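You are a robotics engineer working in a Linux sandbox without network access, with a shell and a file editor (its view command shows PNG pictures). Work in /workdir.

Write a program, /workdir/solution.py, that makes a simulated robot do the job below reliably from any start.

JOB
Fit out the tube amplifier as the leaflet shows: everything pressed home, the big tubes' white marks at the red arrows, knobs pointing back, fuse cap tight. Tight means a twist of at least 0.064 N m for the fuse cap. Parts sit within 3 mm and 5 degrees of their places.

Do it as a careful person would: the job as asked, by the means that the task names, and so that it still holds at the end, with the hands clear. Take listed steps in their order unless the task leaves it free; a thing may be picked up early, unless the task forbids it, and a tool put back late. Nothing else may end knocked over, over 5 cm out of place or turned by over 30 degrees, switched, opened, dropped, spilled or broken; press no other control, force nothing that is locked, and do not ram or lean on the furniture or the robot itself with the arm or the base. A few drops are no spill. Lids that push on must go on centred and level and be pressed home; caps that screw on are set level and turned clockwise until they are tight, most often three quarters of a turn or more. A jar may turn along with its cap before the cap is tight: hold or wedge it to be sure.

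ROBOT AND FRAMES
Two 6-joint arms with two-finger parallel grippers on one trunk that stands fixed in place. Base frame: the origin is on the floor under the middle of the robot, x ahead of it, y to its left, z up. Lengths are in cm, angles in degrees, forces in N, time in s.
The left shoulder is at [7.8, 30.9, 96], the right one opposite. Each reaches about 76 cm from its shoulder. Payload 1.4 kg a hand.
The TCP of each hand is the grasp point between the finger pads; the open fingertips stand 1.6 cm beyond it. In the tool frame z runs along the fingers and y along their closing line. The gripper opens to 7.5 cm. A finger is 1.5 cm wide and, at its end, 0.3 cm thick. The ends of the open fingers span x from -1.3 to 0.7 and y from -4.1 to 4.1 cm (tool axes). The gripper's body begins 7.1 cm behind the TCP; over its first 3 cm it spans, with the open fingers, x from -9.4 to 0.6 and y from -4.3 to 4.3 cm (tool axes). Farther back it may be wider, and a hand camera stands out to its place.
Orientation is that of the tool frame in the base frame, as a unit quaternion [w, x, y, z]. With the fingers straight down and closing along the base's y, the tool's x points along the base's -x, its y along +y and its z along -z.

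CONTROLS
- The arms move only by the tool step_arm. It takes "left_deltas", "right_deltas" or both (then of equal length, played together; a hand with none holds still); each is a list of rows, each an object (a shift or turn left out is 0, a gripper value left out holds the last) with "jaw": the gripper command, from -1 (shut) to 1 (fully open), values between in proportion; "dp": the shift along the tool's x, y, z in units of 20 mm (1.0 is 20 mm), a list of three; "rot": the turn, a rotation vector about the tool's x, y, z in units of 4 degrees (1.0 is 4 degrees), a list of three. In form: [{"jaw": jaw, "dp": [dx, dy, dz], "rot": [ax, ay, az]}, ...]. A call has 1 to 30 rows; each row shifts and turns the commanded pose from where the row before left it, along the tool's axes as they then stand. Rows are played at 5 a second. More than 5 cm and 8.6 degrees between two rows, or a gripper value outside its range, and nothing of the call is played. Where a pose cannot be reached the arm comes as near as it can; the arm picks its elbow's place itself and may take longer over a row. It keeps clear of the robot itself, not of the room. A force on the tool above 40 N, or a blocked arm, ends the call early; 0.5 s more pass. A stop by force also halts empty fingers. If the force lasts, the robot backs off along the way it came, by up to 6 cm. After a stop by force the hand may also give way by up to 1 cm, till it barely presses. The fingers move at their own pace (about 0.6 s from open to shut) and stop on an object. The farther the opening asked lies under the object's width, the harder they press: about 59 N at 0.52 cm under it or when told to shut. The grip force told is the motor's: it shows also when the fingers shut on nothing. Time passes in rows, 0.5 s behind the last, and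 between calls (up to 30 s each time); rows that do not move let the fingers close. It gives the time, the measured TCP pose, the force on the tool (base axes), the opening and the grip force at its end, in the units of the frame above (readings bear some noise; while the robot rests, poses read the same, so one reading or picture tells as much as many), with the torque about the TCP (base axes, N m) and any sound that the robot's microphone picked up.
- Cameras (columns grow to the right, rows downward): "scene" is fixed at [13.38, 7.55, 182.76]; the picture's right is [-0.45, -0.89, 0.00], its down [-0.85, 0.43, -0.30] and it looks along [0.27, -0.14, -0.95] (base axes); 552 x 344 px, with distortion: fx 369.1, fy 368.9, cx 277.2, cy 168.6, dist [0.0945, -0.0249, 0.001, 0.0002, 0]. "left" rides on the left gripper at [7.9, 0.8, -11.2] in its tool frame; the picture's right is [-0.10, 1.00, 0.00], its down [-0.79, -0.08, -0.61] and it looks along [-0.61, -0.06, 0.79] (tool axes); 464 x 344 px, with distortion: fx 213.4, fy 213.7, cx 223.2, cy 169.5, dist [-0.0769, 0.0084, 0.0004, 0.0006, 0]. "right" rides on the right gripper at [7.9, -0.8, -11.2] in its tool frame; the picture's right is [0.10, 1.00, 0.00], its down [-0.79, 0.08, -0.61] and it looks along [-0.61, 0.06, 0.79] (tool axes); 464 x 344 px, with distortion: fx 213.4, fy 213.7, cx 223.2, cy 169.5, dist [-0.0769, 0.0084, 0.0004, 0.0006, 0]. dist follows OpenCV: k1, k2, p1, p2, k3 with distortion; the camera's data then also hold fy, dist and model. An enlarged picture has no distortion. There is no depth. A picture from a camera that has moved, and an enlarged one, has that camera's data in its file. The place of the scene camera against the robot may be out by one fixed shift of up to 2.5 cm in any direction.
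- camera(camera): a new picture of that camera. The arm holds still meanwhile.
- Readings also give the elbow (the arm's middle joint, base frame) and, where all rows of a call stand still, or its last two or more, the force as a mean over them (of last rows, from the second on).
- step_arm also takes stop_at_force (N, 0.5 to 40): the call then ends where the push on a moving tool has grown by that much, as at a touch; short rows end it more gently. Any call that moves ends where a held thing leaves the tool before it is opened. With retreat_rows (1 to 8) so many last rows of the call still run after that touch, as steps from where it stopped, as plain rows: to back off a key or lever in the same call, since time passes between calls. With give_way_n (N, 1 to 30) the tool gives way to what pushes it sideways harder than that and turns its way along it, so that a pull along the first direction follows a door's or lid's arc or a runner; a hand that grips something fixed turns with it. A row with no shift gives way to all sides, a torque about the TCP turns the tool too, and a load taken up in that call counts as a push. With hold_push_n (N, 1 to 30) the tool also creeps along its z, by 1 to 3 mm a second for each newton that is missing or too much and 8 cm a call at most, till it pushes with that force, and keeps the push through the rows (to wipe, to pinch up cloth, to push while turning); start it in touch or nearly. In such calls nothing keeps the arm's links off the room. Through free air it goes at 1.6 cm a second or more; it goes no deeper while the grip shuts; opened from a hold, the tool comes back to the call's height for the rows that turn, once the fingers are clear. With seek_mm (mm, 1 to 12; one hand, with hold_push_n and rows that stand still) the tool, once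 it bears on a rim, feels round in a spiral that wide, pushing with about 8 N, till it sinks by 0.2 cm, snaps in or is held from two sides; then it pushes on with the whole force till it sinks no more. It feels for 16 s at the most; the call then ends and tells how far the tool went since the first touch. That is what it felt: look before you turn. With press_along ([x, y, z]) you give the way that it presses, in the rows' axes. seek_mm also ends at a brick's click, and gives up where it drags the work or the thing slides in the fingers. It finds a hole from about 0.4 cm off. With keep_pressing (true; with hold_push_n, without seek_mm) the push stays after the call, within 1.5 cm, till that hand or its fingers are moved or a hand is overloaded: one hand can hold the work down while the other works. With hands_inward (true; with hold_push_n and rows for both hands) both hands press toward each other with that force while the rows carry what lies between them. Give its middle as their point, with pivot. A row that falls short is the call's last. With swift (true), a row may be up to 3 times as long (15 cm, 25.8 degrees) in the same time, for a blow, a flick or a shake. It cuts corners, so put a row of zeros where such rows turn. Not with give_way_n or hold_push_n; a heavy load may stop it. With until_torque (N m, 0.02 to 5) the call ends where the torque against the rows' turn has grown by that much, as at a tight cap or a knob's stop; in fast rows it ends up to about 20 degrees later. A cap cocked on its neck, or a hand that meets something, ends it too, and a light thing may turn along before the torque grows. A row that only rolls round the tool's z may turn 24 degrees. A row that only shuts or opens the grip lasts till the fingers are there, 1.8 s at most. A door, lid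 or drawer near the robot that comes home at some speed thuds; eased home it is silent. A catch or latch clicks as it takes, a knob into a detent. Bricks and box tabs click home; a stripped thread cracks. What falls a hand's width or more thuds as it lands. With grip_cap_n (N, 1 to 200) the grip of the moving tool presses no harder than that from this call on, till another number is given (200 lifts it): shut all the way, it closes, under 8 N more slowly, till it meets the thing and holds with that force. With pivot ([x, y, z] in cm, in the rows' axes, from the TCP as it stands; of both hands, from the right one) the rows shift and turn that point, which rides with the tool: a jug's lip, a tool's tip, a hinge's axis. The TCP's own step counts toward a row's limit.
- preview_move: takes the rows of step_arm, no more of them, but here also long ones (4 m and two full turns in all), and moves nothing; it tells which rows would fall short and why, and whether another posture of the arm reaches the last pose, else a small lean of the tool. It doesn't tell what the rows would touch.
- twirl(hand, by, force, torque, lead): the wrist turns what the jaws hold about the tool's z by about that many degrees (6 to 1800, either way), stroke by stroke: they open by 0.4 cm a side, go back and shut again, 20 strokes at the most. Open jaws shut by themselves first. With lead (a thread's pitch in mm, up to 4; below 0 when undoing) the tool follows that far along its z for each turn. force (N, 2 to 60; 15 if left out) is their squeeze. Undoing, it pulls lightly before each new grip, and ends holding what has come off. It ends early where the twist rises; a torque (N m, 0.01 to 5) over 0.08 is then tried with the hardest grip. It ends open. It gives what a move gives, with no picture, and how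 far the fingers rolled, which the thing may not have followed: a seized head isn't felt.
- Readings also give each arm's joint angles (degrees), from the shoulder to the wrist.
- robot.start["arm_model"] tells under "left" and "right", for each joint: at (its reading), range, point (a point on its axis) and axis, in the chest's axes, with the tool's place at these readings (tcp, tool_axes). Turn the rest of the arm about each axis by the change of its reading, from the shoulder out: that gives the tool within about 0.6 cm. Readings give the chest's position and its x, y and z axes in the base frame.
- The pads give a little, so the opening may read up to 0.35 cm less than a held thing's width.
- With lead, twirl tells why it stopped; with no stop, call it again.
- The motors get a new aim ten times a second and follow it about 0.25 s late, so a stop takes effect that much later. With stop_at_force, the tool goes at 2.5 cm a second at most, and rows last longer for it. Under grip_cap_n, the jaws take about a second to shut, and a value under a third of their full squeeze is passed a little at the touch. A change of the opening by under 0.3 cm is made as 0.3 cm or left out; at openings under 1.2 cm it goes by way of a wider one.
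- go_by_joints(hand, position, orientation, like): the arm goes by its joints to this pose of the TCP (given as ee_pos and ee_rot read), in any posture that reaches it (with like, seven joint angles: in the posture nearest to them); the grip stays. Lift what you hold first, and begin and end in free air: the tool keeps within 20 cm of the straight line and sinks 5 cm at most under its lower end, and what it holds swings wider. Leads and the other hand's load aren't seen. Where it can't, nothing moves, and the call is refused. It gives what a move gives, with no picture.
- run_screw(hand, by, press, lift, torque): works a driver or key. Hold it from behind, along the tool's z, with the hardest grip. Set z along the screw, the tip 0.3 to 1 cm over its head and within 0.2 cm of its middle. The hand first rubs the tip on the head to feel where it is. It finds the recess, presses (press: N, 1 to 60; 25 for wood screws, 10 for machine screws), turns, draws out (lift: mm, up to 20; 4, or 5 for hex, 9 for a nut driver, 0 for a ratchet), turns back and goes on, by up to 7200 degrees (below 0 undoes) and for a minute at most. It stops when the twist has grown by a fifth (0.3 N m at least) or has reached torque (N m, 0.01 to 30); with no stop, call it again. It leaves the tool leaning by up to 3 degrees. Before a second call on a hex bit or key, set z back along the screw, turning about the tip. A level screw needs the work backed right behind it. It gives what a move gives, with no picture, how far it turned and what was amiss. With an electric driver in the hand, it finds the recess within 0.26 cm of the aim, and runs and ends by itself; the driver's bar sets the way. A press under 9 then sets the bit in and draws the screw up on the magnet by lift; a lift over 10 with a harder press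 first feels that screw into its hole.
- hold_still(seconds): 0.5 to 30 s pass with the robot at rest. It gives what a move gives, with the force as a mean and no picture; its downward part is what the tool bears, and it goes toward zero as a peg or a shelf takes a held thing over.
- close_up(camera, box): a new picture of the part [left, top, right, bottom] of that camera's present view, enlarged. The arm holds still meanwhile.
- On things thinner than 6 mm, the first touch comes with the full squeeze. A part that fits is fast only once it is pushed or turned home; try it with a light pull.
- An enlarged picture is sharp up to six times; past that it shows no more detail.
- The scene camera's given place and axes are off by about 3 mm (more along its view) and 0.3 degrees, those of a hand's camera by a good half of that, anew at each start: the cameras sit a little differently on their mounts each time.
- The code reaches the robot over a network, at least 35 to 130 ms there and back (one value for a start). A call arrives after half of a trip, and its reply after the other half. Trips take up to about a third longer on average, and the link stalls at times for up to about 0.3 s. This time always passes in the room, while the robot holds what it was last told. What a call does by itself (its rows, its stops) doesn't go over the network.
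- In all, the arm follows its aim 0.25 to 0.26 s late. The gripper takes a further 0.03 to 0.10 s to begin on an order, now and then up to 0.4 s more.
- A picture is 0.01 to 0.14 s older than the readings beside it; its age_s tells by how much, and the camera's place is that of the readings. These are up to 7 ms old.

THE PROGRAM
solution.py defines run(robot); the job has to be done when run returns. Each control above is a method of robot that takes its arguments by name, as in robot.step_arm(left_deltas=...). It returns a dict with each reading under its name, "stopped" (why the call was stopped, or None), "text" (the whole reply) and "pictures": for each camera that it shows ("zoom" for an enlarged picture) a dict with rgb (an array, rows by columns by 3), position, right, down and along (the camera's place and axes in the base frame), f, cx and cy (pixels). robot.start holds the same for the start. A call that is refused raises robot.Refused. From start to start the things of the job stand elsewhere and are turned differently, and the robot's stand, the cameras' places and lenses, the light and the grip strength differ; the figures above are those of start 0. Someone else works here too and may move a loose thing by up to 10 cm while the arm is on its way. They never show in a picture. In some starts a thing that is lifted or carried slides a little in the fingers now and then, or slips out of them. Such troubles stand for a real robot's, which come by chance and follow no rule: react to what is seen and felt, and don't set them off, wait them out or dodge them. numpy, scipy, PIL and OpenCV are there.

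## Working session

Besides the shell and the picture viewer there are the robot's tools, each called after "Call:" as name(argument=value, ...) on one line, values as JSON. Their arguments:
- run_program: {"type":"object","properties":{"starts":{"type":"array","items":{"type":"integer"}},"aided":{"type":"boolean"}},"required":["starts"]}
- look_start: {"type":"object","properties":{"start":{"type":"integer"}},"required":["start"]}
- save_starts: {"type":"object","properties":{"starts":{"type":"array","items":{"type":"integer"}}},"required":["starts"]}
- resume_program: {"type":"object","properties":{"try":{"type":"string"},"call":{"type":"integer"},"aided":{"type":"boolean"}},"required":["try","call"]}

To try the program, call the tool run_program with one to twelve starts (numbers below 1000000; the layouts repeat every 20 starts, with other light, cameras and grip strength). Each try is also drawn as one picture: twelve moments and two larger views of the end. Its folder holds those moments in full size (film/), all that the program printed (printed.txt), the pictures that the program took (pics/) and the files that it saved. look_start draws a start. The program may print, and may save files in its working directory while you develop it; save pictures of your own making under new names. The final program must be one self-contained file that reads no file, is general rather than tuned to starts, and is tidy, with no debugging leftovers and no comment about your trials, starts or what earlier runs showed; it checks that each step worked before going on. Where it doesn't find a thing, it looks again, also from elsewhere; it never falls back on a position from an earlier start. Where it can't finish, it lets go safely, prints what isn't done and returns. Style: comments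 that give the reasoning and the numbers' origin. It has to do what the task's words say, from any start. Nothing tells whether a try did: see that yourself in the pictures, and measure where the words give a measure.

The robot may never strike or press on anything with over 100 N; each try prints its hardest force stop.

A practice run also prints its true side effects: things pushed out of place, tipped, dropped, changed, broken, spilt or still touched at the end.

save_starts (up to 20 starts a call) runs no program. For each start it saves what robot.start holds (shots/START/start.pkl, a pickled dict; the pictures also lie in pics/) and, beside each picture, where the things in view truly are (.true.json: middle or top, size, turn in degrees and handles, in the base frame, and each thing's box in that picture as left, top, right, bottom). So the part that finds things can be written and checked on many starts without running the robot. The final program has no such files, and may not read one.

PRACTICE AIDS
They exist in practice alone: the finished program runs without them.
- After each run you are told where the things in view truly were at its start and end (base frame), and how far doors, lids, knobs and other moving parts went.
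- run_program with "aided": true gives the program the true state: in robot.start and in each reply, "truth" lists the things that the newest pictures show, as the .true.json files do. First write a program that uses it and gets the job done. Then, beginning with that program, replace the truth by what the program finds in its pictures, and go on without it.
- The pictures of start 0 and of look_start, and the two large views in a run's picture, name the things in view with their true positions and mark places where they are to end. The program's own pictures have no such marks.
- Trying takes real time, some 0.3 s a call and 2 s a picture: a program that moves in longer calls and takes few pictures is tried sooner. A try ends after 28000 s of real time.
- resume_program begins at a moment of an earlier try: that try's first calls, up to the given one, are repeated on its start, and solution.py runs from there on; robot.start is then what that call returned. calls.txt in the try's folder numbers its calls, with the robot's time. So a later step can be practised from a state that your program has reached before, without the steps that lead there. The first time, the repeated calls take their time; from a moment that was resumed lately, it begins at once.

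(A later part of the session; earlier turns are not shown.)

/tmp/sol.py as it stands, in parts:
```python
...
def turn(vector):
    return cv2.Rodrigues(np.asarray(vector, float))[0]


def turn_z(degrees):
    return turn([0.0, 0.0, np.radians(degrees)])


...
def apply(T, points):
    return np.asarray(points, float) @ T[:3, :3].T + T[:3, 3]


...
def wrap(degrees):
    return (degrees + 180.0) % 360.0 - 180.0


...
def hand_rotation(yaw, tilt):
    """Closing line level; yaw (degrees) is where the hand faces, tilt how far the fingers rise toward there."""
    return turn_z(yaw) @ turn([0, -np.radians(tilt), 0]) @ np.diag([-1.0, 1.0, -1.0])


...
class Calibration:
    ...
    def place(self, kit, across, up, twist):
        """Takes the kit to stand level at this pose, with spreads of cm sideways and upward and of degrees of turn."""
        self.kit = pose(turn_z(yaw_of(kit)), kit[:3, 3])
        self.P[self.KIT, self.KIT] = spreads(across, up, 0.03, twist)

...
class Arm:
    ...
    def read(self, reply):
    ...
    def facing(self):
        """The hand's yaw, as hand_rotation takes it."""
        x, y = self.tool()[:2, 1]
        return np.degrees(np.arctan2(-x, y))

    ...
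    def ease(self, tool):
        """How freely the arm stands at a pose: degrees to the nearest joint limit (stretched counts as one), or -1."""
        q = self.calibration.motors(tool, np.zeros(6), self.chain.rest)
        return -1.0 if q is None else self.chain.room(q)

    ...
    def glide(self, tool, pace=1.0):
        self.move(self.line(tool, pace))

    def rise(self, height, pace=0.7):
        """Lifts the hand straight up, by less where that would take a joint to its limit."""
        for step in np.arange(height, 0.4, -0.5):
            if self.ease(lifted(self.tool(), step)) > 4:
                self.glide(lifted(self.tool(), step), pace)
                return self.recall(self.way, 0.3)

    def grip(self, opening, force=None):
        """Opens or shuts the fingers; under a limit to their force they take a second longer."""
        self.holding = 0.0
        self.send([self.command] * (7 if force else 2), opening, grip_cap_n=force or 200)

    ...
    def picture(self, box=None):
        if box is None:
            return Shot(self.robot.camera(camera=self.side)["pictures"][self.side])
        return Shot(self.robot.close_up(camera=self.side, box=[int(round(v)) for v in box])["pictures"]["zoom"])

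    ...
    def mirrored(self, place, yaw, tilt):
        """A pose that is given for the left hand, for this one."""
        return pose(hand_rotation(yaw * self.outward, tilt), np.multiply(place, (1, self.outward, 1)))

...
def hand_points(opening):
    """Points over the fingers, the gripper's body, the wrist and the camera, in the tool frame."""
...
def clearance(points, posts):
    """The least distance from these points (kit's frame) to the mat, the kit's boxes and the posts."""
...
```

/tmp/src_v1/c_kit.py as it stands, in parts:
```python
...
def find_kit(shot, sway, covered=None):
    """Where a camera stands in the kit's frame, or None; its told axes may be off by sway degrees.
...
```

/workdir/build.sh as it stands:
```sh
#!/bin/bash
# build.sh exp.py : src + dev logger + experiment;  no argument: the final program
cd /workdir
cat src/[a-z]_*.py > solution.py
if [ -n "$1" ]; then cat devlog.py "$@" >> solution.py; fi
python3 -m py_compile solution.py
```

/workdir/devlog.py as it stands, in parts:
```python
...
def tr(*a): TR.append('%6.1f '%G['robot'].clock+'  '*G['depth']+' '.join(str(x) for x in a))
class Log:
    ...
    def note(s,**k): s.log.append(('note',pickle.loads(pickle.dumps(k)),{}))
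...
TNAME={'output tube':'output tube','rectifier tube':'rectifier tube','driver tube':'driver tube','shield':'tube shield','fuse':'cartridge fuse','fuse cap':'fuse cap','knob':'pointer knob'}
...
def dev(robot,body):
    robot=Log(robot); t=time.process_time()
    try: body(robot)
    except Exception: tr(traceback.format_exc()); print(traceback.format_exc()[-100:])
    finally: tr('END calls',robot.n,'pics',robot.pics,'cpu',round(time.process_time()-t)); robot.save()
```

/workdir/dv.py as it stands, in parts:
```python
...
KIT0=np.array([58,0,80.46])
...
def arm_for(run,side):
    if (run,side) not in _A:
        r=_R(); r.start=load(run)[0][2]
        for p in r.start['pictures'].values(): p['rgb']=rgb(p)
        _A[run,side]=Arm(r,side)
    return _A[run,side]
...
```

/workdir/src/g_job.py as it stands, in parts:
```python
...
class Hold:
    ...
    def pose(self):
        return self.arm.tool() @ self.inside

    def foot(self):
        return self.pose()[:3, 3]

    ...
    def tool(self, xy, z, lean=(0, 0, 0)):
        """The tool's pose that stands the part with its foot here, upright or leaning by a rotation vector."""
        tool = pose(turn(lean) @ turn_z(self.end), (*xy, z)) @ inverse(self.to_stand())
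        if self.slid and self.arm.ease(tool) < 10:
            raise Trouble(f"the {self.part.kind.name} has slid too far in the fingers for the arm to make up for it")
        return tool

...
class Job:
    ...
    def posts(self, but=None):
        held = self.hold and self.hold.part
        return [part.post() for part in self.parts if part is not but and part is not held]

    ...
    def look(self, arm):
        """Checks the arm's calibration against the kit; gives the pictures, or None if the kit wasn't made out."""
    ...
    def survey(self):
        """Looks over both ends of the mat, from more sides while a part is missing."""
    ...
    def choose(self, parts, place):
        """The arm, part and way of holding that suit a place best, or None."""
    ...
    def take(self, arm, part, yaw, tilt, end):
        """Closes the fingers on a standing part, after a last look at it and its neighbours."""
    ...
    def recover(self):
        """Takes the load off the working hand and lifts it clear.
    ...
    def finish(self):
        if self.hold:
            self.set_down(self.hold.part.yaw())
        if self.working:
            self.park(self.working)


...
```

```bash
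cd /workdir
rm mkrep.py; cp -r src /tmp/src_ctx10; ./build.sh; cp solution.py /tmp/final_v2.py; cat src/e_parts.py src/f_plan.py
```

```text
# ------------------------------------------------------------------ the parts
# Every part is round. Its frame has the origin at its foot, z up its axis and x toward its white mark.

@dataclass(eq=False)
class Kind:
    """One kind of part. Shapes and colours were measured in enlarged pictures, the fits by touch."""
    name: str
    length: float
    radius: float
    rims: list              # radius, height, radius of the core that hides the rim's far side, weight
    walls: list             # radius, height from, to, weight
    probe: tuple            # radius and height of a ring of plain colour
    tint: tuple             # that colour over the mat's, as red/green, blue/green and green
    stand: str = None       # which stand has holes for it
    lift: float = 0.0       # how high that stand holds its foot
    mark: np.ndarray = None     # the white mark's corners, anticlockwise as seen


def big_tube(name, length, tint, stand):
    return Kind(name, length, 1.65,
                rims=[(1.634, 1.41, 9, 2), (1.65, 3.33, 9, 1), (1.49, 3.585, 9, 0.5), (0.795, 4.215, 9, 1),
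                      (1.275, 4.185, 0.9, 1), (1.275, length - 1.775, 9, 1)],
                walls=[(1.63, 1.6, 3.2, 2), (0.803, 4.4, length - 3.2, 0.7)],
                probe=(1.64, 2.3), tint=tint, stand=stand, lift=0.18,
                mark=np.array([(1.645, -0.33, 1.6), (1.645, 0.33, 1.6), (1.645, 0.33, 3.25), (1.645, -0.33, 3.25)]))


OUTPUT = big_tube("output tube", 10.2, (1.53, 0.54, 0.66), "output")
RECTIFIER = big_tube("rectifier tube", 8.0, (2.02, 0.39, 0.7), "rectifier")
BIG_TUBES = (OUTPUT, RECTIFIER)
DRIVER = Kind("driver tube", 5.4, 1.0,
              rims=[(0.54, 1.54, 9, 1), (0.86, 1.48, 0.62, 1), (0.84, 4.3, 9, 1), (0.97, 4.55, 9, 0.6),
                    (0.68, 5.2, 9, 1)],
              walls=[(0.547, 1.7, 3.6, 1)], probe=(0.55, 2.2), tint=(1.35, 0.74, 0.6), stand="driver", lift=0.5)
SHIELD = Kind("shield", 6.0, 1.29, rims=[(1.286, 6.0, 0, 1), (0.581, 6.0, 0, 1), (1.282, 0.0, 9, 0.7)],
              walls=[(1.284, 0.3, 5.8, 0.3)], probe=(0.93, 6.0), tint=(1.35, 0.67, 2.07))
FUSE = Kind("fuse", 3.2, 0.32,
            rims=[(0.316, 3.17, 0, 1), (0.315, 2.57, 9, 1), (0.315, 0.63, 9, 1), (0.315, 0.02, 9, 1)],
            walls=[(0.317, 0.05, 0.6, 1), (0.29, 0.75, 2.5, 1), (0.317, 2.65, 3.1, 1)],
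            probe=(0.3, 2.9), tint=(1.46, 0.59, 1.33), stand="fuse")
CAP = Kind("fuse cap", 2.4, 1.05, rims=[(1.021, 0.0, 9, 1), (0.933, 2.4, 0, 0.7)], walls=[(1.023, 0.1, 2.2, 1)],
           probe=(1.02, 1.2), tint=(4.1, 0.88, 0.28))
KNOB = Kind("knob", 2.0, 1.25, rims=[(1.24, 0.0, 9, 2), (1.246, 0.31, 1.1, 1), (0.925, 2.02, 0, 0.5)],
            walls=[(1.243, 0.03, 0.28, 2), (1.031, 0.5, 1.8, 0.5)], probe=(1.03, 1.1), tint=(1.2, 0.84, 0.41),
            mark=np.array([(0.12, -0.136, 2.04), (0.95, -0.136, 2.04), (0.95, 0.136, 2.04), (0.12, 0.136, 2.04)]))


class View:
    """What the camera can see from one place: its pose in the kit's frame, and what stands in its way."""

    def __init__(self, camera, posts, covered=None):
        self.camera, self.posts, self.covered = camera, posts, covered
        self.eye, self.inward = camera[:3, 3], inverse(camera)

    def sees(self, points):
        seen = apply(self.inward, points)
        clear = (seen[:, 2] > 3) & ~hidden(self.eye, points, self.posts)
        return clear if self.covered is None else clear & ~self.covered(seen)

    def colours(self, shot, points):
        """The colours at these points; NaN where one isn't in sight."""
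        pixels = shot.pixels(apply(self.inward, points))
        return np.where((self.sees(points) & shot.holds(pixels))[:, None], shot.sample(pixels), np.nan)


def part_edges(kind, eye, pitch=0.2, marked=False):
    """The edges that a part shows to an eye (given in the part's frame)."""
    distance = max(np.hypot(*eye[:2]), 2.0)
    pieces = []
    for radius, z, core, weight in kind.rims:
        rim = circle((0, 0, z), radius, int(max(2 * np.pi * radius / pitch, 10)), weight=weight)
        core = 9 if eye[2] < z + 1 else core
        pieces.append(rim[(rim.points[:, 0] > radius ** 2 / distance) | (np.abs(rim.points[:, 1]) > core)])
    for radius, low, high, weight in kind.walls:
        x = radius ** 2 / distance
        half = np.sqrt(radius ** 2 - x * x)
        pieces += [line((x, y, low), (x, y, high), pitch, weight=weight) for y in (-half, half)]
    edges = joined(pieces).placed(pose(turn([0, 0, np.arctan2(eye[1], eye[0])])))
    if marked and kind.mark is not None:
        sides = [line(a, b, 0.1, look=DARKER, weight=2) for a, b in zip(kind.mark, np.roll(kind.mark, -1, 0))]
        edges = joined([edges] + [side[faces(kind, side.points, eye, 70)] for side in sides if len(side) > 7])
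    return edges


def faces(kind, points, eye, degrees):
    """Which points on or by a mark face the eye: on a knob's top at all, on a tube's side to within so many degrees."""
    sight = unit(eye - points)
    if kind is KNOB:
        return sight[:, 2] > 0.06
    return (unit(points[:, :2]) * unit(sight[:, :2])).sum(1) > np.cos(np.radians(degrees))


def part_model(kind, part, view, marked=False):
    """The model for fit_edges whose six parameters move the part (given in the kit's frame)."""
    def model(x, chosen):
        T = moved(part, x)
        if chosen is None:
            chosen = part_edges(kind, apply(inverse(T), view.eye), 0.12 if kind is FUSE else 0.2, marked)
            chosen = chosen[view.sees(apply(T, chosen.points))]
        return chosen.placed(view.inward @ T), chosen
    return model


def in_sight(kind, part, view):
    """The share of a part's edges that nothing hides."""
    edges = part_edges(kind, apply(inverse(part), view.eye), 0.5)
    return np.average(view.sees(apply(part, edges.points)), weights=edges.weight)


def support(xy):
    """The height of what a part would stand on at these places: the mat, or the table 0.9 cm below it."""
    return np.where(within(xy, MAT, 0), MAT_Z + 0.1, MAT_Z - 0.8)


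def part_scores(shot, view, kinds, places):
    """For each kind and place (x, y), from 0 to 1: how well the picture shows such a part standing there."""
    smooth = cv2.GaussianBlur(shot.rgb, (0, 0), max(1.0, shot.f[0] / 330))
    smooth /= 25 + cv2.blur(smooth.mean(2), (7, 7))[..., None]
    gx, gy = (cv2.Sobel(smooth, -1, *order) * max(1.0, shot.f[0] / 330) / 8 for order in ((1, 0), (0, 1)))
    tensor = np.dstack([(a * b).mean(2) for a, b in ((gx, gx), (gx, gy), (gy, gy))])
    eye, scores = view.eye, []
    toward = unit(np.c_[eye[:2] - places, np.zeros(len(places))])
    axes = np.stack([toward, np.cross(UP, toward), np.broadcast_to(UP, toward.shape)], 1) @ view.camera[:3, :3]
    for kind in kinds:
        feet = np.c_[places, support(places) + kind.lift]
        edges = part_edges(kind, np.array([np.linalg.norm(eye[:2] - places.mean(0)) + 2, 0, eye[2] - MAT_Z]), 0.45)
        edges = edges[edges.points[:, 2] > (1.3 if kind is FUSE else -1)]       # the fuse's foot is in its block
        seen = np.float32(apply(view.inward, feet)[:, None] + edges.points @ axes)
        at = np.float32(shot.pixels(seen))
        tx, ty = np.moveaxis(unit(shot.pixels(seen + 0.02 * np.float32(edges.along @ axes)) - at), 2, 0)
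        xx, xy, yy = np.moveaxis(cv2.remap(tensor, at, None, cv2.INTER_LINEAR), 2, 0)
        across = np.sqrt(np.maximum(xx * ty * ty - 2 * xy * tx * ty + yy * tx * tx, 0))
        along = np.sqrt(np.maximum(xx + yy - across ** 2, 0))
        weight = edges.weight * (shot.holds(at) & ~view.covered(seen.reshape(-1, 3)).reshape(at.shape[:2]))
        fit = np.clip((across - 1.5 * along) / 0.025, 0, 1)
        scores.append((fit * weight).sum(1) / np.maximum(weight.sum(1), 0.8 * edges.weight.sum()))
    return np.array(scores)


def mat_colour(shot, view):
    """The mat's colour in this light, which serves as the white balance."""
    xs, ys = np.arange(MAT[0] + 0.6, MAT[1]), np.arange(MAT[2] + 0.6, MAT[3])
    grid = np.stack(np.meshgrid(xs, ys, [MAT_Z]), -1).reshape(-1, 3)
    colours = view.colours(shot, grid[~within(grid, CHASSIS, 1)])
    return np.nanmedian(colours, 0) + 4 if np.isfinite(colours).any() else np.array([58.0, 64.0, 76.0])


def off_colour(kind, part, shot, view, mat):
    """How far a part's colour is from its kind's, in units of what light and shade do to it."""
    angle = np.arctan2(*(view.eye - part[:3, 3])[1::-1]) + np.radians(np.linspace(-65, 65, 14))
    ring = np.stack([kind.probe[0] * np.cos(angle), kind.probe[0] * np.sin(angle), kind.probe[1] + 0 * angle], 1)
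    colours = view.colours(shot, part[:3, 3] + ring)
    if np.isfinite(colours[:, 0]).sum() < 5:
        return 2.0
    red, green, blue = (np.nanmedian(colours, 0) + 4) / mat
    return np.linalg.norm(np.log(np.array([red / green, blue / green, green]) / kind.tint) / [0.13, 0.15, 0.4])


def candidates(shot, view, kinds):
    """(score, kind, pose) wherever the picture may show one of these kinds standing beside the chassis."""
    xs, ys = np.arange(MAT[0] - 10, MAT[1] + 5, 0.2), np.arange(MAT[2] - 10, MAT[3] + 10, 0.2)
    places = np.stack(np.meshgrid(xs, ys, indexing="ij"), -1)
    seen = apply(view.inward, np.dstack([places, np.full(places.shape[:2], MAT_Z + 2)]))
    near = shot.holds(shot.pixels(seen), -10) & (seen[..., 2] > 6) & (seen[..., 2] < 42) & ~within(places, CHASSIS, 0.8)
    if not near.any():
        return []
    found = []
    for kind, scores in zip(kinds, part_scores(shot, view, kinds, places[near])):
        grid = np.zeros(near.shape, np.float32)
        grid[near] = scores
        peaks = (grid > 0.42) & (grid == cv2.dilate(grid, np.ones((9, 9))))
        found += [(score, kind, pose(None, (*xy, support(xy) + kind.lift)))
                  for score, xy in zip(grid[peaks], places[peaks])]
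    return found


def find_mark(kind, part, shot, view):
    """The turn (degrees) that brings a part's mark to where the picture shows a white bar on dark, or None."""
    a, b, _, d = kind.mark
    along, across = sorted([b - a, d - a], key=np.linalg.norm, reverse=True)
    bar = kind.mark.mean(0) + np.outer(np.linspace(-0.3, 0.3, 5), along)
    if kind is KNOB:
        flanks = [bar + side * across for side in (-1.1, 1.1)]
    else:
        flanks = [bar @ turn_z(side) for side in (-21, 21)]
    patch = np.vstack([bar - 0.2 * across, bar + 0.2 * across, *flanks])
    turns = np.arange(-180, 180, 2)
    poses = [part @ pose(turn_z(degrees)) for degrees in turns]
    white = view.colours(shot, np.vstack([apply(T, patch) for T in poses])).min(1).reshape(len(turns), 4, -1) + 10
    for shown, T in zip(white, poses):      # close to a tube's outline, the far flank is mixed with what lies behind
        eye = apply(inverse(T), view.eye)
        shown[~np.r_[faces(kind, patch[:10], eye, 77), faces(kind, patch[10:], eye, 68)].reshape(4, -1)] = np.nan
    flank = (np.maximum if kind is KNOB else np.fmax)(white[:, 2], white[:, 3])
    contrast = np.nan_to_num(np.log(white[:, :2].min(1) / flank))
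    contrast = np.sort(contrast, 1)[:, 1:].mean(1)
    best = turns[contrast.argmax()]
    if contrast.max() < (0.35 if kind is KNOB else 0.65):       # glints on a tube reach 0.45, its mark mostly 1.2
        return None
    near = (np.abs(wrap(turns - best)) < 20) & (contrast > contrast.max() / 2)
    return best + wrap(turns[near] - best).mean()


# ------------------------------------------------------------------ room for the hand

@lru_cache
def hand_points(opening):
    """Points over the fingers, the gripper's body, the wrist and the camera, in the tool frame."""
    points = []
    for z in np.arange(1.6, -7.2, -0.55):
        back = np.interp(-z, [-1.6, 0, 2.8, 3.9, 4.6], [-0.4, -1.8, -4.6, -6.6, -9.3])
        thickness = np.interp(-z, [-1.6, 0, 3, 7.1], [0.35, 0.75, 1.8, 3.2])
        points += [(x, side * (opening / 2 + y), z)
                   for x in np.linspace(back, 0.7, int(2 - back)) for y in (0, thickness) for side in (-1, 1)]

    def block(x, y, z):
        ticks = [np.linspace(a, b, int((b - a) / 1.1) + 2) for a, b in (x, y, z)]
        grid = np.stack(np.meshgrid(*ticks), -1).reshape(-1, 3)
        return grid[((grid == grid.min(0)) | (grid == grid.max(0))).any(1)]

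    return np.vstack([points,
                      block((-9.4, 0.7), (-4.4, 4.4), (-10.1, -7.1)), block((-8.5, 0.0), (-3.6, 3.6), (-24, -10.1)),
                      block((6.8, 10.0), (-2.4, 2.4), (-13.8, -10.6)), block((0.0, 7.0), (-1.5, 1.5), (-15.0, -12.5))])


def clearance(points, posts):
    """The least distance from these points (kit's frame) to the mat, the kit's boxes and the posts."""
    least = points[:, 2].min() - MAT_Z
    for box in BOXES + [LEAFLET]:
        out = np.maximum(np.array(box[0::2]) - points, points - np.array(box[1::2]))
        least = min(least, (np.linalg.norm(np.maximum(out, 0), axis=1) + np.minimum(out.max(1), 0)).min())
    for x, y, radius, z0, z1 in FIXED_POSTS + posts:
        out = np.stack([np.hypot(points[:, 0] - x, points[:, 1] - y) - radius, points[:, 2] - z1], 1)
        least = min(least, (np.linalg.norm(np.maximum(out, 0), axis=1) + np.minimum(out.max(1), 0)).min())
    return least


def route(arm, goal, posts, load=()):
    """Poses that take the hand, with the points of its load, up, across and down to goal; None if there are none."""
    start = arm.tool()
    body = np.vstack([hand_points(arm.opening), np.reshape(load, (-1, 3))])
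    ends = min(2.0, clearance(apply(start, body), posts), clearance(apply(goal, body), posts))

    def raised(T, height):
        """A pose over T; where the arm is too short for that, the fingers point farther forward."""
        for lean in (0, 7, 14, 21):
            via = lifted(T, max(0, height - T[2, 3])) @ pose(turn([0, -np.radians(lean), 0]))
            if arm.ease(via) > 12:
                return via
        return T

    def free(a, b):
        qa, qb = (arm.q if T is start else arm.motors(T, np.zeros(6), arm.chain.rest) for T in (a, b))
        count = int(np.linalg.norm(a[:3, 3] - b[:3, 3]) / 1.5 + np.degrees(np.abs(qa - qb).max()) / 8) + 2
        return min(clearance(apply(arm.calibration.tool(qa + (qb - qa) * t, np.zeros(6)), body), posts)
                   for t in np.linspace(0, 1, count))

    heights = sorted(((a, b) for a in range(0, 25, 4) for b in range(0, 25, 4)), key=sum)
    tried, best = set(), (-np.inf, None)
    for a, b in heights:
        key = (max(a, start[2, 3]), max(b, goal[2, 3]))
        if key in tried:
            continue
        tried.add(key)
        over_start, over_goal = raised(start, a), raised(goal, b)
        room = free(over_start, over_goal)
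        if room > best[0] and min(free(start, over_start), free(over_goal, goal)) > ends - 0.4:
            vias = [via for via, end in ((over_start, start), (over_goal, goal)) if via[2, 3] > end[2, 3]]
            best = room, vias + [goal]
            if room > 2.5:
                break
    return best[1] if best[0] > 0.8 else None
```

```bash
cd /workdir && sed -n 18,80p src/a_geom.py | grep -E "^def |^class " ; sed -n 1,225p src/b_edges.py; sed -n 1,62p src/c_kit.py
```

```text
def turn(vector):
def turn_z(degrees):
def turn_vector(matrix):
def pose(rotation=None, position=(0.0, 0.0, 0.0)):
def inverse(T):
def apply(T, points):
def moved(T, step):
def lifted(T, height):
def gap(T, U):
def spreads(across, up, lean, twist):
def unit(v):
def yaw_of(T):
def wrap(degrees):


# ------------------------------------------------------------------ pictures and edge fitting

class Shot:
    """One picture with its lens. Where the camera stood is kept apart, since that is what gets fitted."""

    def __init__(self, picture):
        self.rgb = np.ascontiguousarray(picture["rgb"]).astype(np.float32)
        self.f = np.array([picture["f"], picture.get("fy", picture["f"])], float)
        self.centre = np.array([picture["cx"], picture["cy"]], float)
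        self.dist = np.asarray(picture.get("dist", np.zeros(5)), float)
        axes = np.array([picture["right"], picture["down"], picture["along"]], float).T
        self.told = pose(Rotation.from_matrix(axes).as_matrix(), picture["position"])
        self.size = np.array(self.rgb.shape[1::-1])

    def pixels(self, seen):
        """Pixels of points given in the camera's frame."""
        xy = seen[..., :2] / np.maximum(seen[..., 2:], 0.5)
        if self.dist.any():
            k1, k2, p1, p2, k3 = self.dist
            x, y = xy[..., 0], xy[..., 1]
            r2 = np.minimum(x * x + y * y, 2.5)      # the lens polynomial folds back outside the picture
            k = 1 + r2 * (k1 + r2 * (k2 + r2 * k3))
            xy = np.stack([x * k + 2 * p1 * x * y + p2 * (r2 + 2 * x * x),
                           y * k + 2 * p2 * x * y + p1 * (r2 + 2 * y * y)], -1)
        return xy * self.f + self.centre

    def holds(self, pixels, margin=3):
        return ((pixels >= margin) & (pixels <= self.size - 1 - margin)).all(-1)

    def sample(self, pixels):
        grid = pixels.reshape(len(pixels), -1, 2).astype(np.float32)
        values = cv2.remap(self.rgb, grid, None, cv2.INTER_LINEAR, borderMode=cv2.BORDER_REPLICATE)
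        return values.reshape(pixels.shape[:-1] + (3,))


# What an edge looks like from its left to its right, going along it: any step in colour, a dark
# line, a step to the darker or the lighter, or a step away from the mat's blue.
STEP, DARK_LINE, DARKER, LIGHTER, LESS_BLUE = range(5)


class Edges:
    """Sample points on edges: place, direction, look, width (for lines), weight and the side they face."""

    def __init__(self, points=(), along=(), look=STEP, width=0.0, weight=1.0, facing=(0, 0, 0)):
        self.points = np.reshape(points, (-1, 3)).astype(float)
        count = len(self.points)
        self.along = np.broadcast_to(np.reshape(along, (-1, 3)), (count, 3))
        self.facing = np.broadcast_to(np.reshape(facing, (-1, 3)), (count, 3))
        self.look, self.width, self.weight = (np.broadcast_to(v, count) for v in (look, width, weight))

    def fields(self):
        return self.points, self.along, self.look, self.width, self.weight, self.facing

    def __getitem__(self, keep):
        return Edges(*(field[keep] for field in self.fields()))

    def __len__(self):
        return len(self.points)

    def placed(self, T):
        R = T[:3, :3]
        return Edges(apply(T, self.points), self.along @ R.T, self.look, self.width, self.weight, self.facing @ R.T)


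def joined(pieces):
    return Edges(*(np.concatenate(field) for field in zip(*(piece.fields() for piece in pieces))))


def line(a, b, pitch=0.5, **style):
    a, b = np.asarray(a, float), np.asarray(b, float)
    count = max(1, round(np.linalg.norm(b - a) / pitch))
    return Edges(a + np.outer((np.arange(count) + 0.5) / count, b - a), unit(b - a), **style)


def circle(centre, radius, count=16, side=0, **style):
    """A level circle, anticlockwise from above. side=1: seen only on the near side, as at a cylinder's foot."""
    angle = (np.arange(count) + 0.5) * 2 * np.pi / count
    out = np.stack([np.cos(angle), np.sin(angle), 0 * angle], 1)
    return Edges(np.asarray(centre, float) + radius * out, np.cross(UP, out), facing=side * out, **style)


def edge_response(shot, at, normal, look, width, reach):
    """How well each place within reach (pixels) across an edge fits that edge's look."""
    pad = 6
    across = np.arange(-reach - pad, reach + pad + 1, dtype=np.float32)
    tangent = normal[:, ::-1] * [1, -1]
    grid = (at[:, None, None] + across[:, None, None] * normal[:, None, None]
            + np.array([-1.5, 0, 1.5])[:, None] * tangent[:, None, None])
    colour = shot.sample(grid).mean(2)
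    level = colour.mean(2)
    scale = 25 + cv2.blur(level, (5, 1))       # contrast is taken against the local brightness, for sun and shade

    def filtered(values, kernel):
        return cv2.filter2D(values, -1, np.float32([kernel]))

    slope = filtered(colour, [-0.25, -0.75, 0, 0.75, 0.25]) / scale[..., None]
    response = np.select([look[:, None] == kind for kind in (DARKER, LIGHTER, LESS_BLUE)],
                         [-slope.mean(2), slope.mean(2), slope[..., 0] - slope[..., 2]],
                         np.linalg.norm(slope, axis=2) / 1.7)
    lines = look == DARK_LINE
    sigmas = np.clip(np.round(width * 0.45), 1, 3)
    for sigma in np.unique(sigmas[lines]):
        rows = lines & (sigmas == sigma)
        x = np.arange(-pad, pad + 1) / sigma
        kernel = (x * x - 1) * np.exp(-x * x / 2)
        kernel -= kernel.mean()
        response[rows] = filtered(level[rows], 3 * kernel / np.abs(kernel).sum()) / scale[rows]
    return response[:, pad:-pad]


def edge_candidates(response, count=3, floor=0.035):
    """Offsets (sub-pixel) and strengths of the strongest peaks in each row."""
    before, here, after = response[:, :-2], response[:, 1:-1], response[:, 2:]
    peak = np.where((here >= before) & (here > after) & (here > floor), here, 0)
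    best = np.argsort(-peak, axis=1)[:, :count]
    a, b, c, strength = (np.take_along_axis(v, best, 1) for v in (before, here, after, peak))
    offset = best + 1 - response.shape[1] // 2 + 0.5 * (a - c) / np.minimum(a - 2 * b + c, -1e-6)
    strength = np.where(strength > 0.3 * strength[:, :1], strength, 0)
    return np.where(strength > 0, offset, 1e4), strength


def project_edges(shot, edges):
    """For edges in the camera's frame: pixels, the normals to their right, and line widths in pixels."""
    at = shot.pixels(edges.points)
    tangent = unit(shot.pixels(edges.points + 0.01 * edges.along) - at)
    return at, tangent[:, ::-1] * [-1, 1], edges.width * shot.f[0] / np.maximum(edges.points[:, 2], 1)


@dataclass
class Fit:
    x: np.ndarray               # the parameters
    information: np.ndarray     # the inverse of their covariance
    share: float                # the share of the samples that lie on an edge
    hits: int                   # and their number

    def beats(self, other):
        """Whether this fit is clearly the better. The share alone would favour poses that hide much of the model."""
        return self.share > other.share + 0.04 and self.hits > other.hits


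def fit_edges(shots, model, x, prior_x, prior_information, reaches=(8, 4, 3)):
    """Fits parameters x so that model(x), edges in the camera's frame, lies on the pictures' edges.

    model(x, chosen) returns the edges and a token for the samples that are in view; with that token passed
    back it returns the same samples, which keeps the differences for the Jacobian consistent.
    Each sample keeps a few candidate edges and follows the nearest, under a Tukey weight.
    """
    x = np.array(x, float)
    information, share, hits = prior_information, 0.0, 0
    for reach in reaches:
        edges, chosen = model(x, None)
        nudged = [model(x + 1e-4 * e, chosen)[0].points for e in np.eye(len(x))]
        rows = []
        for shot in shots:
            at, normal, width = project_edges(shot, edges)
            keep = shot.holds(at) & (edges.points[:, 2] > 3)
            if keep.any():
                at, normal = at[keep], normal[keep]
                slope = np.stack([((shot.pixels(p[keep]) - at) * normal).sum(1) / 1e-4 for p in nudged], 1)
                found = edge_candidates(edge_response(shot, at, normal, edges.look[keep], width[keep], reach + 1))
                rows.append((slope, *found, edges.weight[keep]))
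        if not rows:
            return Fit(x, prior_information, 0.0, 0)
        slope, offset, strength, weight = (np.concatenate(v) for v in zip(*rows))
        step = np.zeros(len(x))
        for limit in np.geomspace(reach + 1, max(1.2, reach / 3), 8):
            miss = offset - (slope @ step)[:, None]
            nearest = np.argmin(np.abs(miss), 1)[:, None]
            miss, power = (np.take_along_axis(v, nearest, 1)[:, 0] for v in (miss, strength))
            # One sample is good to about 0.6 px, allowing for errors that neighbours share.
            w = weight * np.minimum(power / 0.12, 1) * np.clip(1 - (miss / limit) ** 2, 0, 1) ** 2 / 0.6 ** 2
            information = prior_information + slope.T @ (w[:, None] * slope)
            step += np.linalg.solve(information, slope.T @ (w * miss) + prior_information @ (prior_x - x - step))
        x += step
        agree = np.abs(miss) < 1.0
        share, hits = float(np.average(agree, weights=weight)), int(agree.sum())
    return Fit(x, information, share, hits)


def search_edges(shot, model, x, covariance, reach, tries=3):
    """Rough parameters for fit_edges where the guess x may be off by up to reach pixels.

    Every sample's response across its edge is tabled once; clouds of parameters drawn from the covariance
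    are scored against that table and narrowed round their best members. Gives one guess for each try.
    """
    edges, chosen = model(x, None)
    at, normal, width = project_edges(shot, edges)
    keep = shot.holds(at) & (edges.points[:, 2] > 3)
    if keep.sum() < 8:
        return [x]
    at, normal = at[keep], normal[keep]
    slope = np.stack([((shot.pixels(model(x + 1e-4 * e, chosen)[0].points[keep]) - at) * normal).sum(1) / 1e-4
                      for e in np.eye(len(x))], 1).astype(np.float32)
    response = np.clip(edge_response(shot, at, normal, edges.look[keep], width[keep], reach), 0, 0.2)
    response = (response * edges.weight[keep, None]).astype(np.float32)
    tables = []
    for blur in (7, 5, 5, 3, 3, 1):
        table = cv2.blur(cv2.dilate(response, np.ones((1, blur))), (blur + 2, 1))
        table -= 0.7 * cv2.blur(table, (31, 1))       # busy surroundings must not count as a match
        table[:, [0, -1]] = 0
        tables.append(table)
    random = np.random.default_rng(0)
    precision, guesses = np.linalg.inv(covariance), []
    for _ in range(tries):
        cloud = random.multivariate_normal(np.zeros(len(x)), covariance, 6000)
        for table in tables:
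            column = np.clip(cloud.astype(np.float32) @ slope.T + reach + 0.5, 0, 2 * reach).astype(int)
            score = table[np.arange(len(at)), column].mean(1) - 2e-4 * ((cloud @ precision) * cloud).sum(1)
            best = cloud[np.argsort(-score)[:40]]
            scatter = random.multivariate_normal(np.zeros(len(x)), 0.3 * np.cov(best.T) + 1e-3 * covariance, 2000)
            cloud = np.vstack([best, best[random.integers(0, 20, 2000)] + scatter])
        guesses.append(x + best[0])
    return guesses


def locate_edges(shots, model, x, covariance, reach):
    """Searches in the first picture, fits every guess to all pictures and keeps the one that agrees best."""
    precision = np.linalg.inv(covariance)
    fits = []
    for guess in search_edges(shots[0], model, x, covariance, reach):
        rough = fit_edges(shots[:1], model, guess, x, precision, (6, 4))
        fits.append(fit_edges(shots, model, rough.x, x, precision, (5, 3)))
    return max(fits, key=lambda fit: fit.hits)


# ------------------------------------------------------------------ the kit
# The kit's own shape, measured by fitting it to many hand-camera views. Its frame has the origin in the middle
# of the chassis top, x toward the back (the transformers), y to the left, z up. Where the kit stands, and
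# where its parts are, is found anew in the pictures.

MAT_Z = -5.06
MAT = (-16.1, 10.1, -34.1, 34.1)                       # x from, to, y from, to
CHASSIS = (-10.0, 10.0, -17.0, 17.0, MAT_Z, -0.06)     # the same, then z from, to; the print lies 0.06 above the top
TRANSFORMERS = [(4.4, 9.8, 6.7, 15.3, 0.0, 6.6), (4.4, 9.4, -3.5, 3.5, 0.0, 5.4)]
STANDS = {"output": (-15.0, -10.0, 20.0, 32.5, MAT_Z, -3.4), "rectifier": (-7.5, -2.5, 27.5, 32.5, MAT_Z, -3.4),
          "fuse": (-6.0, -3.0, 20.0, 23.0, MAT_Z, -3.76), "driver": (-0.3, 3.3, -33.8, -19.5, MAT_Z, -3.81)}
LEAFLET = (12.0, 30.0, -18.0, 18.0, MAT_Z, 8.0)        # its foot; higher up it leans away
RECTIFIER_SOCKET, OUTPUT_SOCKETS = (0.0, 13.0), [(0.0, 0.0), (0.0, 6.5)]
DRIVER_SOCKETS = [(6.0, -12.5), (0.0, -6.5), (0.0, -12.5)]
FUSE_HOLDER = (-6.6, 13.0)
SHAFTS = [(-6.6, 4.5), (-6.6, -1.0), (-6.6, -6.5), (-6.6, -12.0)]
OCTAL_TOP, NOVAL_TOP, HOLDER_TOP, SHAFT_TOP = 1.5, 0.84, 2.13, 1.42
BOXES = [CHASSIS, *TRANSFORMERS, *STANDS.values()]
# Upright cylinders as x, y, radius, z from, to.
FIXED_POSTS = ([(*xy, 1.7, 0.0, OCTAL_TOP) for xy in [RECTIFIER_SOCKET] + OUTPUT_SOCKETS]
               + [(*xy, 1.1, 0.0, NOVAL_TOP) for xy in DRIVER_SOCKETS]
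               + [(*FUSE_HOLDER, 0.85, 0.0, 1.3), (*FUSE_HOLDER, 0.55, 0.0, HOLDER_TOP)]
               + [(*xy, 0.35, 0.0, SHAFT_TOP) for xy in SHAFTS])


def within(points, box, margin):
    xy = points[..., :2]
    return ((xy > np.array(box[0:4:2]) - margin) & (xy < np.array(box[1:4:2]) + margin)).all(-1)


def outline(x0, x1, y0, y1, z, pitch, **style):
    """The sides of a level rectangle, anticlockwise from above: right, back, left, front."""
    corners = [(x0, y0, z), (x1, y0, z), (x1, y1, z), (x0, y1, z)]
    return [line(corners[i], corners[(i + 1) % 4], pitch, **style) for i in range(4)]


def kit_edges():
    """Every edge of the bare kit that shows well in any light."""
    pieces = [line((-4.1, -16, 0), (-4.1, 16, 0), look=DARK_LINE, width=0.1)]     # the printed red line
    angle = np.radians(np.linspace(-135, 135, 11))                                # the scale round each shaft
    spokes = np.stack([np.cos(angle), np.sin(angle), 0 * angle], 1)
    pieces += [Edges(np.array([*xy, 0]) + 1.55 * spokes, spokes, DARK_LINE, 0.07, 1.5) for xy in SHAFTS]
    for x, y in [RECTIFIER_SOCKET] + OUTPUT_SOCKETS:
        arrow = [(x - 1.73, y, 0), (x - 2.63, y + 0.41, 0), (x - 2.63, y - 0.41, 0)]
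        pieces += [line(arrow[i], arrow[(i + 1) % 3], 0.42, look=LIGHTER) for i in range(3)]
        pieces += [circle((x, y, OCTAL_TOP - 0.03), 0.992, 12), circle((x, y, OCTAL_TOP + 0.02), 1.718, 16, weight=0.5)]
    pieces += [circle((*xy, NOVAL_TOP), 0.625, 10, look=LIGHTER) for xy in DRIVER_SOCKETS]
    pieces += [circle((*FUSE_HOLDER, HOLDER_TOP), 0.28, 8, look=LIGHTER, weight=0.5),
               circle((*FUSE_HOLDER, 0.04), 0.86, 12, side=1, look=LIGHTER)]
    right, back, left, front = outline(*CHASSIS[:4], -0.095, 0.6, look=DARKER)
    back.look, back.weight = np.full(len(back), STEP), back.weight * 0.3          # against table or leaflet
    pieces += [right, back, left, front]
    pieces += outline(*MAT, MAT_Z, 0.8, look=LESS_BLUE)
    for stand in STANDS.values():
        pieces += outline(*stand[:4], stand[5], 0.65)
    return joined(pieces)


KIT_EDGES = kit_edges()
```

```bash
cd /workdir && cat > t52.py <<'E'
exec(open('dv.py').read())
a=arm_for('042_start53','right'); a.calibration.place(pose(None,KIT0),.1,.1,.1)
print(np.degrees(a.chain.limits).T, np.degrees(a.chain.rest)); print(a.chain.points, a.chain.tool[:3,3])
for P in ((-7.6,-24.2,-3.7),(1.5,-26,0),(-6,-21,0),(-12,-36,-3.7)):
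    print(P); print('tilt '+''.join('%4d'%y for y in range(-180,180,15)))
    for tilt in (-60,-50,-40,-30,-20,0,20,40,50,60,70):
        print('%4d '%tilt+''.join('%4d'%a.ease(pose(hand_rotation(y,tilt),P)) for y in range(-180,180,15)),' low %.1f'%apply(pose(hand_rotation(0,tilt)),hand_points(4))[:,2].min())
E
python3 t52.py | sed 's/  -1/   ./g'
```

```text
[[-148.  -88.    2.  -88.    2. -118.]
 [ 173.  118.  175.   88.  178.  118.]] [-37.83   4.47  95.35  79.7   90.71 -37.62]
[[  6.   -30.01  91.9 ]
 [  7.58 -31.23  95.99]
 [  9.2  -32.5  122.31]
 [ 29.07 -47.94 124.05]
 [ 32.24 -50.4  116.68]
 [ 29.12 -48.03 113.12]] [ 24.71 -48.21 100.02]
(-7.6, -24.2, -3.7)
tilt -180-165-150-135-120-105 -90 -75 -60 -45 -30 -15   0  15  30  45  60  75  90 105 120 135 150 165
 -60    .   .   .   .   .  26  23   .   .   .   .   .   .   .   .   .   .   .   .  23  26   .   .   .  low -5.6
 -50    .   .   .   .   0  24  32   .   .   .   .   .   .   .   .   .   .   .   .  32  24   0   .   .  low -3.9
 -40    .   .   .   .   2  22  37  13   .   .   .   .   .   .   .   .   .   .  13  37  22   2   .   .  low -2.2
 -30    .   .   .   .   1  20  37  22   2   .   .   .   .   .   .   .   .   2  22  37  19   1   .   .  low -1.6
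 -20    .   .   .   .   0  17  33  29  17   1   .   .   .   .   .   .   1  17  29  33  17   0   .   .  low -1.6
   0    .   .   .   .   .  10  26  38  35  33  31  30  29  29  30  31  33  35  38  26  10   .   .   .  low -1.6
  20    .   .   .   .   .   2  17  33  49  55  61  64  66  66  64  60  55  49  33  17   2   .   .   .  low -1.7
  40    .   .   .   .   .   .   6  25  45  53  61  57  55  55  57  61  53  45  25   6   .   .   .   .  low -1.7
  50    .   .   .   .   .   .   .  19  39  44  54  48  45  45  48  54  44  38  19   .   .   .   .   .  low -1.6
  60    .   .   .   .   .   .   .  12  28  35  46  38  32  32  38  46  35  28  11   .   .   .   .   .  low -3.4
  70    .   .   .   .   .   .   .   .  18  26  31  17  10  10  17  31  26  18   .   .   .   .   .   .  low -5.8
(1.5, -26, 0)
tilt -180-165-150-135-120-105 -90 -75 -60 -45 -30 -15   0  15  30  45  60  75  90 105 120 135 150 165
 -60    .   .   .   .   .  25   .   .   .   .   .   .   .   .   .   .   .   .   .   .  12   .   .   .  low -5.6
 -50    .   .   .   .   0  24   .   .   .   .   .   .   .   .   .   .   .   .   .   .  14   .   .   .  low -3.9
 -40    .   .   .   .   2  22   .   .   .   .   .   .   .   .   .   .   .   .   .  11  14   .   .   .  low -2.2
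 -30    .   .   .   .   2  20   .   .   .   .   .   .   .   .   .   .   .   .   .  14  13   .   .   .  low -1.6
 -20    .   .   .   .   1  18   .   .   .   .   .   .   .   .   .   .   .   .   .  13  11   .   .   .  low -1.6
   0    .   .   .   .   .  10   .   .   .   .   .   .   .   .   .   .   .   .   .   .   6   .   .   .  low -1.6
  20    .   .   .   .   .   .   .   .  21  30  36  40  42  42  39  34  26  16   .   .   .   .   .   .  low -1.7
  40    .   .   .   .   .   .   .  14  41  55  64  73  74  74  69  60  52  31   .   .   .   .   .   .  low -1.7
  50    .   .   .   .   .   .   .  13  40  47  57  70  71  71  64  52  43  36   .   .   .   .   .   .  low -1.6
  60    .   .   .   .   .   .   .   7  30  38  51  57  52  53  60  45  34  28   .   .   .   .   .   .  low -3.4
  70    .   .   .   .   .   .   .   .  20  31  46  37  32  34  40  39  25  18   .   .   .   .   .   .  low -5.8
(-6, -21, 0)
tilt -180-165-150-135-120-105 -90 -75 -60 -45 -30 -15   0  15  30  45  60  75  90 105 120 135 150 165
 -60    .   .   .   .   .  17  26   .   .   .   .   .   .   .   .   .   .   .   .   5  28   1   .   .  low -5.6
 -50    .   .   .   .   .  17  31   .   .   .   .   .   .   .   .   .   .   .   .  16  28   5   .   .  low -3.9
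 -40    .   .   .   .   .  16  34   8   .   .   .   .   .   .   .   .   .   .   .  22  26   5   .   .  low -2.2
 -30    .   .   .   .   .  14  32  16   .   .   .   .   .   .   .   .   .   .   5  26  23   5   .   .  low -1.6
 -20    .   .   .   .   .  12  29  22   6   .   .   .   .   .   .   .   .   .  15  29  20   3   .   .  low -1.6
   0    .   .   .   .   .   6  22  28  25  23  20  18  16  16  17  19  21  24  27  29  14   .   .   .  low -1.6
  20    .   .   .   .   .   .  14  29  37  44  50  54  56  57  55  52  47  40  33  21   6   .   .   .  low -1.7
  40    .   .   .   .   .   .   3  21  41  52  59  66  62  62  64  63  55  50  30  11   .   .   .   .  low -1.7
  50    .   .   .   .   .   .   .  15  38  43  51  56  52  51  53  57  46  40  26   4   .   .   .   .  low -1.6
  60    .   .   .   .   .   .   .   6  28  33  44  48  43  42  45  50  37  29  20   .   .   .   .   .  low -3.4
  70    .   .   .   .   .   .   .   .  18  24  37  30  23  21  26  37  29  19   9   .   .   .   .   .  low -5.8
(-12, -36, -3.7)
tilt -180-165-150-135-120-105 -90 -75 -60 -45 -30 -15   0  15  30  45  60  75  90 105 120 135 150 165
 -60    .   .   .   3  28  28   .   .   .   .   .   .   .   .   .   .   .   2  31  28   .   .   .   .  low -5.6
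 -50    .   .   .   5  29  36  12   .   .   .   .   .   .   .   .   .   .  15  39  26   2   .   .   .  low -3.9
 -40    .   .   .   6  26  42  23   4   .   .   .   .   .   .   .   .   6  25  42  23   3   .   .   .  low -2.2
 -30    .   .   .   5  23  40  31  17   3   .   .   .   .   .   .   5  19  33  38  20   2   .   .   .  low -1.6
 -20    .   .   .   3  19  35  37  27  18  10   4   0   0   4  11  19  28  38  33  17   0   .   .   .  low -1.6
   0    .   .   .   .  12  27  42  43  42  41  40  39  39  40  41  42  44  40  25  10   .   .   .   .  low -1.6
  20    .   .   .   .   3  18  34  50  62  67  67  66  66  67  67  61  48  32  16   1   .   .   .   .  low -1.7
  40    .   .   .   .   .   6  25  45  53  50  45  43  43  46  51  53  42  22   4   .   .   .   .   .  low -1.7
  50    .   .   .   .   .   .  19  38  44  42  37  34  34  37  44  43  38  16   .   .   .   .   .   .  low -1.6
  60    .   .   .   .   .   .  10  28  34  37  30  24  25  31  38  33  28   7   .   .   .   .   .   .  low -3.4
  70    .   .   .   .   .   .   .  18  25  23   8   0   1   9  26  24  18   .   .   .   .   .   .   .  low -5.8
```

```bash
cd /workdir
cat > x14.py <<'E'
# topples parts on purpose, then pictures from the lookouts
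def topple(job,kind,rng,spread=40,lean=27):
    place=[xy for k,xy in STEPS if k is kind][0]
    loose=[p for p in job.loose(kind) if p.pose[2,2]>.9]; part=loose[rng.integers(len(loose))]
    c=job.choose([part],place) or job.choose(loose,place); arm,part=c[:2]
    job.take(*c); hold=job.hold; arm.rise(3.2,0.6)
    d=arm.facing()+180+rng.uniform(-spread,spread); axis=np.cross(UP,turn_z(d)[:,0]); foot=hold.foot()
    T=pose(None,foot)@pose(turn(np.radians(lean)*axis))@pose(None,-foot)@arm.tool()
    for f in (1,.8,.6,.4):
        T=pose(None,foot)@pose(turn(np.radians(lean*f)*axis))@pose(None,-foot)@arm.tool()
        if arm.ease(T)>6 and clearance(apply(T,hand_points(arm.opening+2)),job.posts())>.3: break
    arm.glide(T,.6); arm.grip(arm.opening+2); job.hold=None; job.parts.remove(part); arm.rise(6)
    tr('TOPPLED',kind.name,'dir %.0f'%wrap(d),f,[(t['centre'],t['yaw'],t['tilt']) for t in G['robot'].last['truth'] if t['name']==TNAME[kind.name]])
    return part
def body(robot):
    job=Job(robot); G['job']=job; G['place']=(0,0); job.find_kit(); job.survey()
    rng=np.random.default_rng(int(abs(robot.start['left_ee_pos'][0])*1000))
    for side,kinds in ((0,(RECTIFIER,OUTPUT)),(1,(DRIVER,SHIELD,DRIVER,SHIELD))):
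        for kind in kinds:
            try: topple(job,kind,rng)
            except (Trouble,TypeError) as e: tr('no',e); job.recover()
        arm=job.arms[side]
        for lookout in LOOKOUTS+[((-20,27,11),0,0)]:
            job.go(arm,arm.mirrored(*lookout),FULL_OPENING); job.look(arm)
            [arm.picture(b) for b in CORNERS]
            robot.note(tag='tiles',truth=robot.last.get('truth'))
    job.finish()
def run(robot): dev(robot,body)
E
./build.sh x14.py; sed -n 62,80p src/c_kit.py; cat ld.py | head -30
```

```text
def hidden(eye, points, posts):
    """Which points are out of sight from the eye, behind the kit's boxes or behind upright posts."""
    ray = points - eye
    ray = np.where(np.abs(ray) < 1e-9, 1e-9, ray)
    end = 1 - 0.25 / np.linalg.norm(ray, axis=1)       # a point is not hidden by the surface that it lies on
    covered = np.zeros(len(points), bool)
    for box in BOXES:
        a, b = (np.array(box[0::2]) + 0.05 - eye) / ray, (np.array(box[1::2]) - 0.05 - eye) / ray
        enter, leave = np.minimum(a, b).max(1), np.maximum(a, b).min(1)
        covered |= (enter < leave) & (enter < end) & (leave > 0)
    flat = (ray[:, :2] ** 2).sum(1)
    for x, y, radius, z0, z1 in FIXED_POSTS + posts:
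        to = np.array([x, y]) - eye[:2]
        middle = ray[:, :2] @ to / flat
        half2 = middle ** 2 - (to @ to - radius ** 2) / flat
        half = np.sqrt(np.maximum(half2, 0))
        a, b = (z0 - eye[2]) / ray[:, 2], (z1 - 0.03 - eye[2]) / ray[:, 2]
import pickle,cv2,numpy as np
def load(run):
    L=pickle.load(open(f'/workdir/runs/{run}/log.pkl','rb'))
    return L
def rgb(p): return cv2.imdecode(np.frombuffer(p['png'],np.uint8),cv2.IMREAD_COLOR)
def views(run):
    """list of dict(hand, reading, pics[]) one per rest pose"""
    L=load(run); V=[]; r=L[0][2]; cur=None; cmd=None
    for n,k,o in L[1:]:
        if n=='note': cmd=k.get('cmd',cmd); continue
        if n in('camera','close_up'):
            if cur is None or cur['cam']!=k['camera']:
                cur=dict(cam=k['camera'],r=r,pics=[],cmd=cmd); V.append(cur)
            p=list(o['pictures'].values())[0]; p['rgb']=rgb(p); cur['pics'].append(p)
        elif 'left_ee_pos' in o: r=o; cur=None
    return V,L[0][2]
def sheet(ims,out,cols=4,scale=1,labels=None):
    h=max(i.shape[0] for i in ims);w=max(i.shape[1] for i in ims)
    rows=(len(ims)+cols-1)//cols; W=np.zeros((rows*h,cols*w,3),np.uint8)
    for k,i in enumerate(ims):
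        if i.ndim==2: i=np.dstack([i]*3)
        i=i.copy(); cv2.putText(i,str(labels[k] if labels else k),(2,12),0,0.45,(0,255,0),1)
        W[(k//cols)*h:(k//cols)*h+i.shape[0],(k%cols)*w:(k%cols)*w+i.shape[1]]=i
    if scale!=1: W=cv2.resize(W,None,fx=scale,fy=scale,interpolation=cv2.INTER_AREA if scale<1 else cv2.INTER_CUBIC)
    cv2.imwrite(out,W[:,:,::-1])
```

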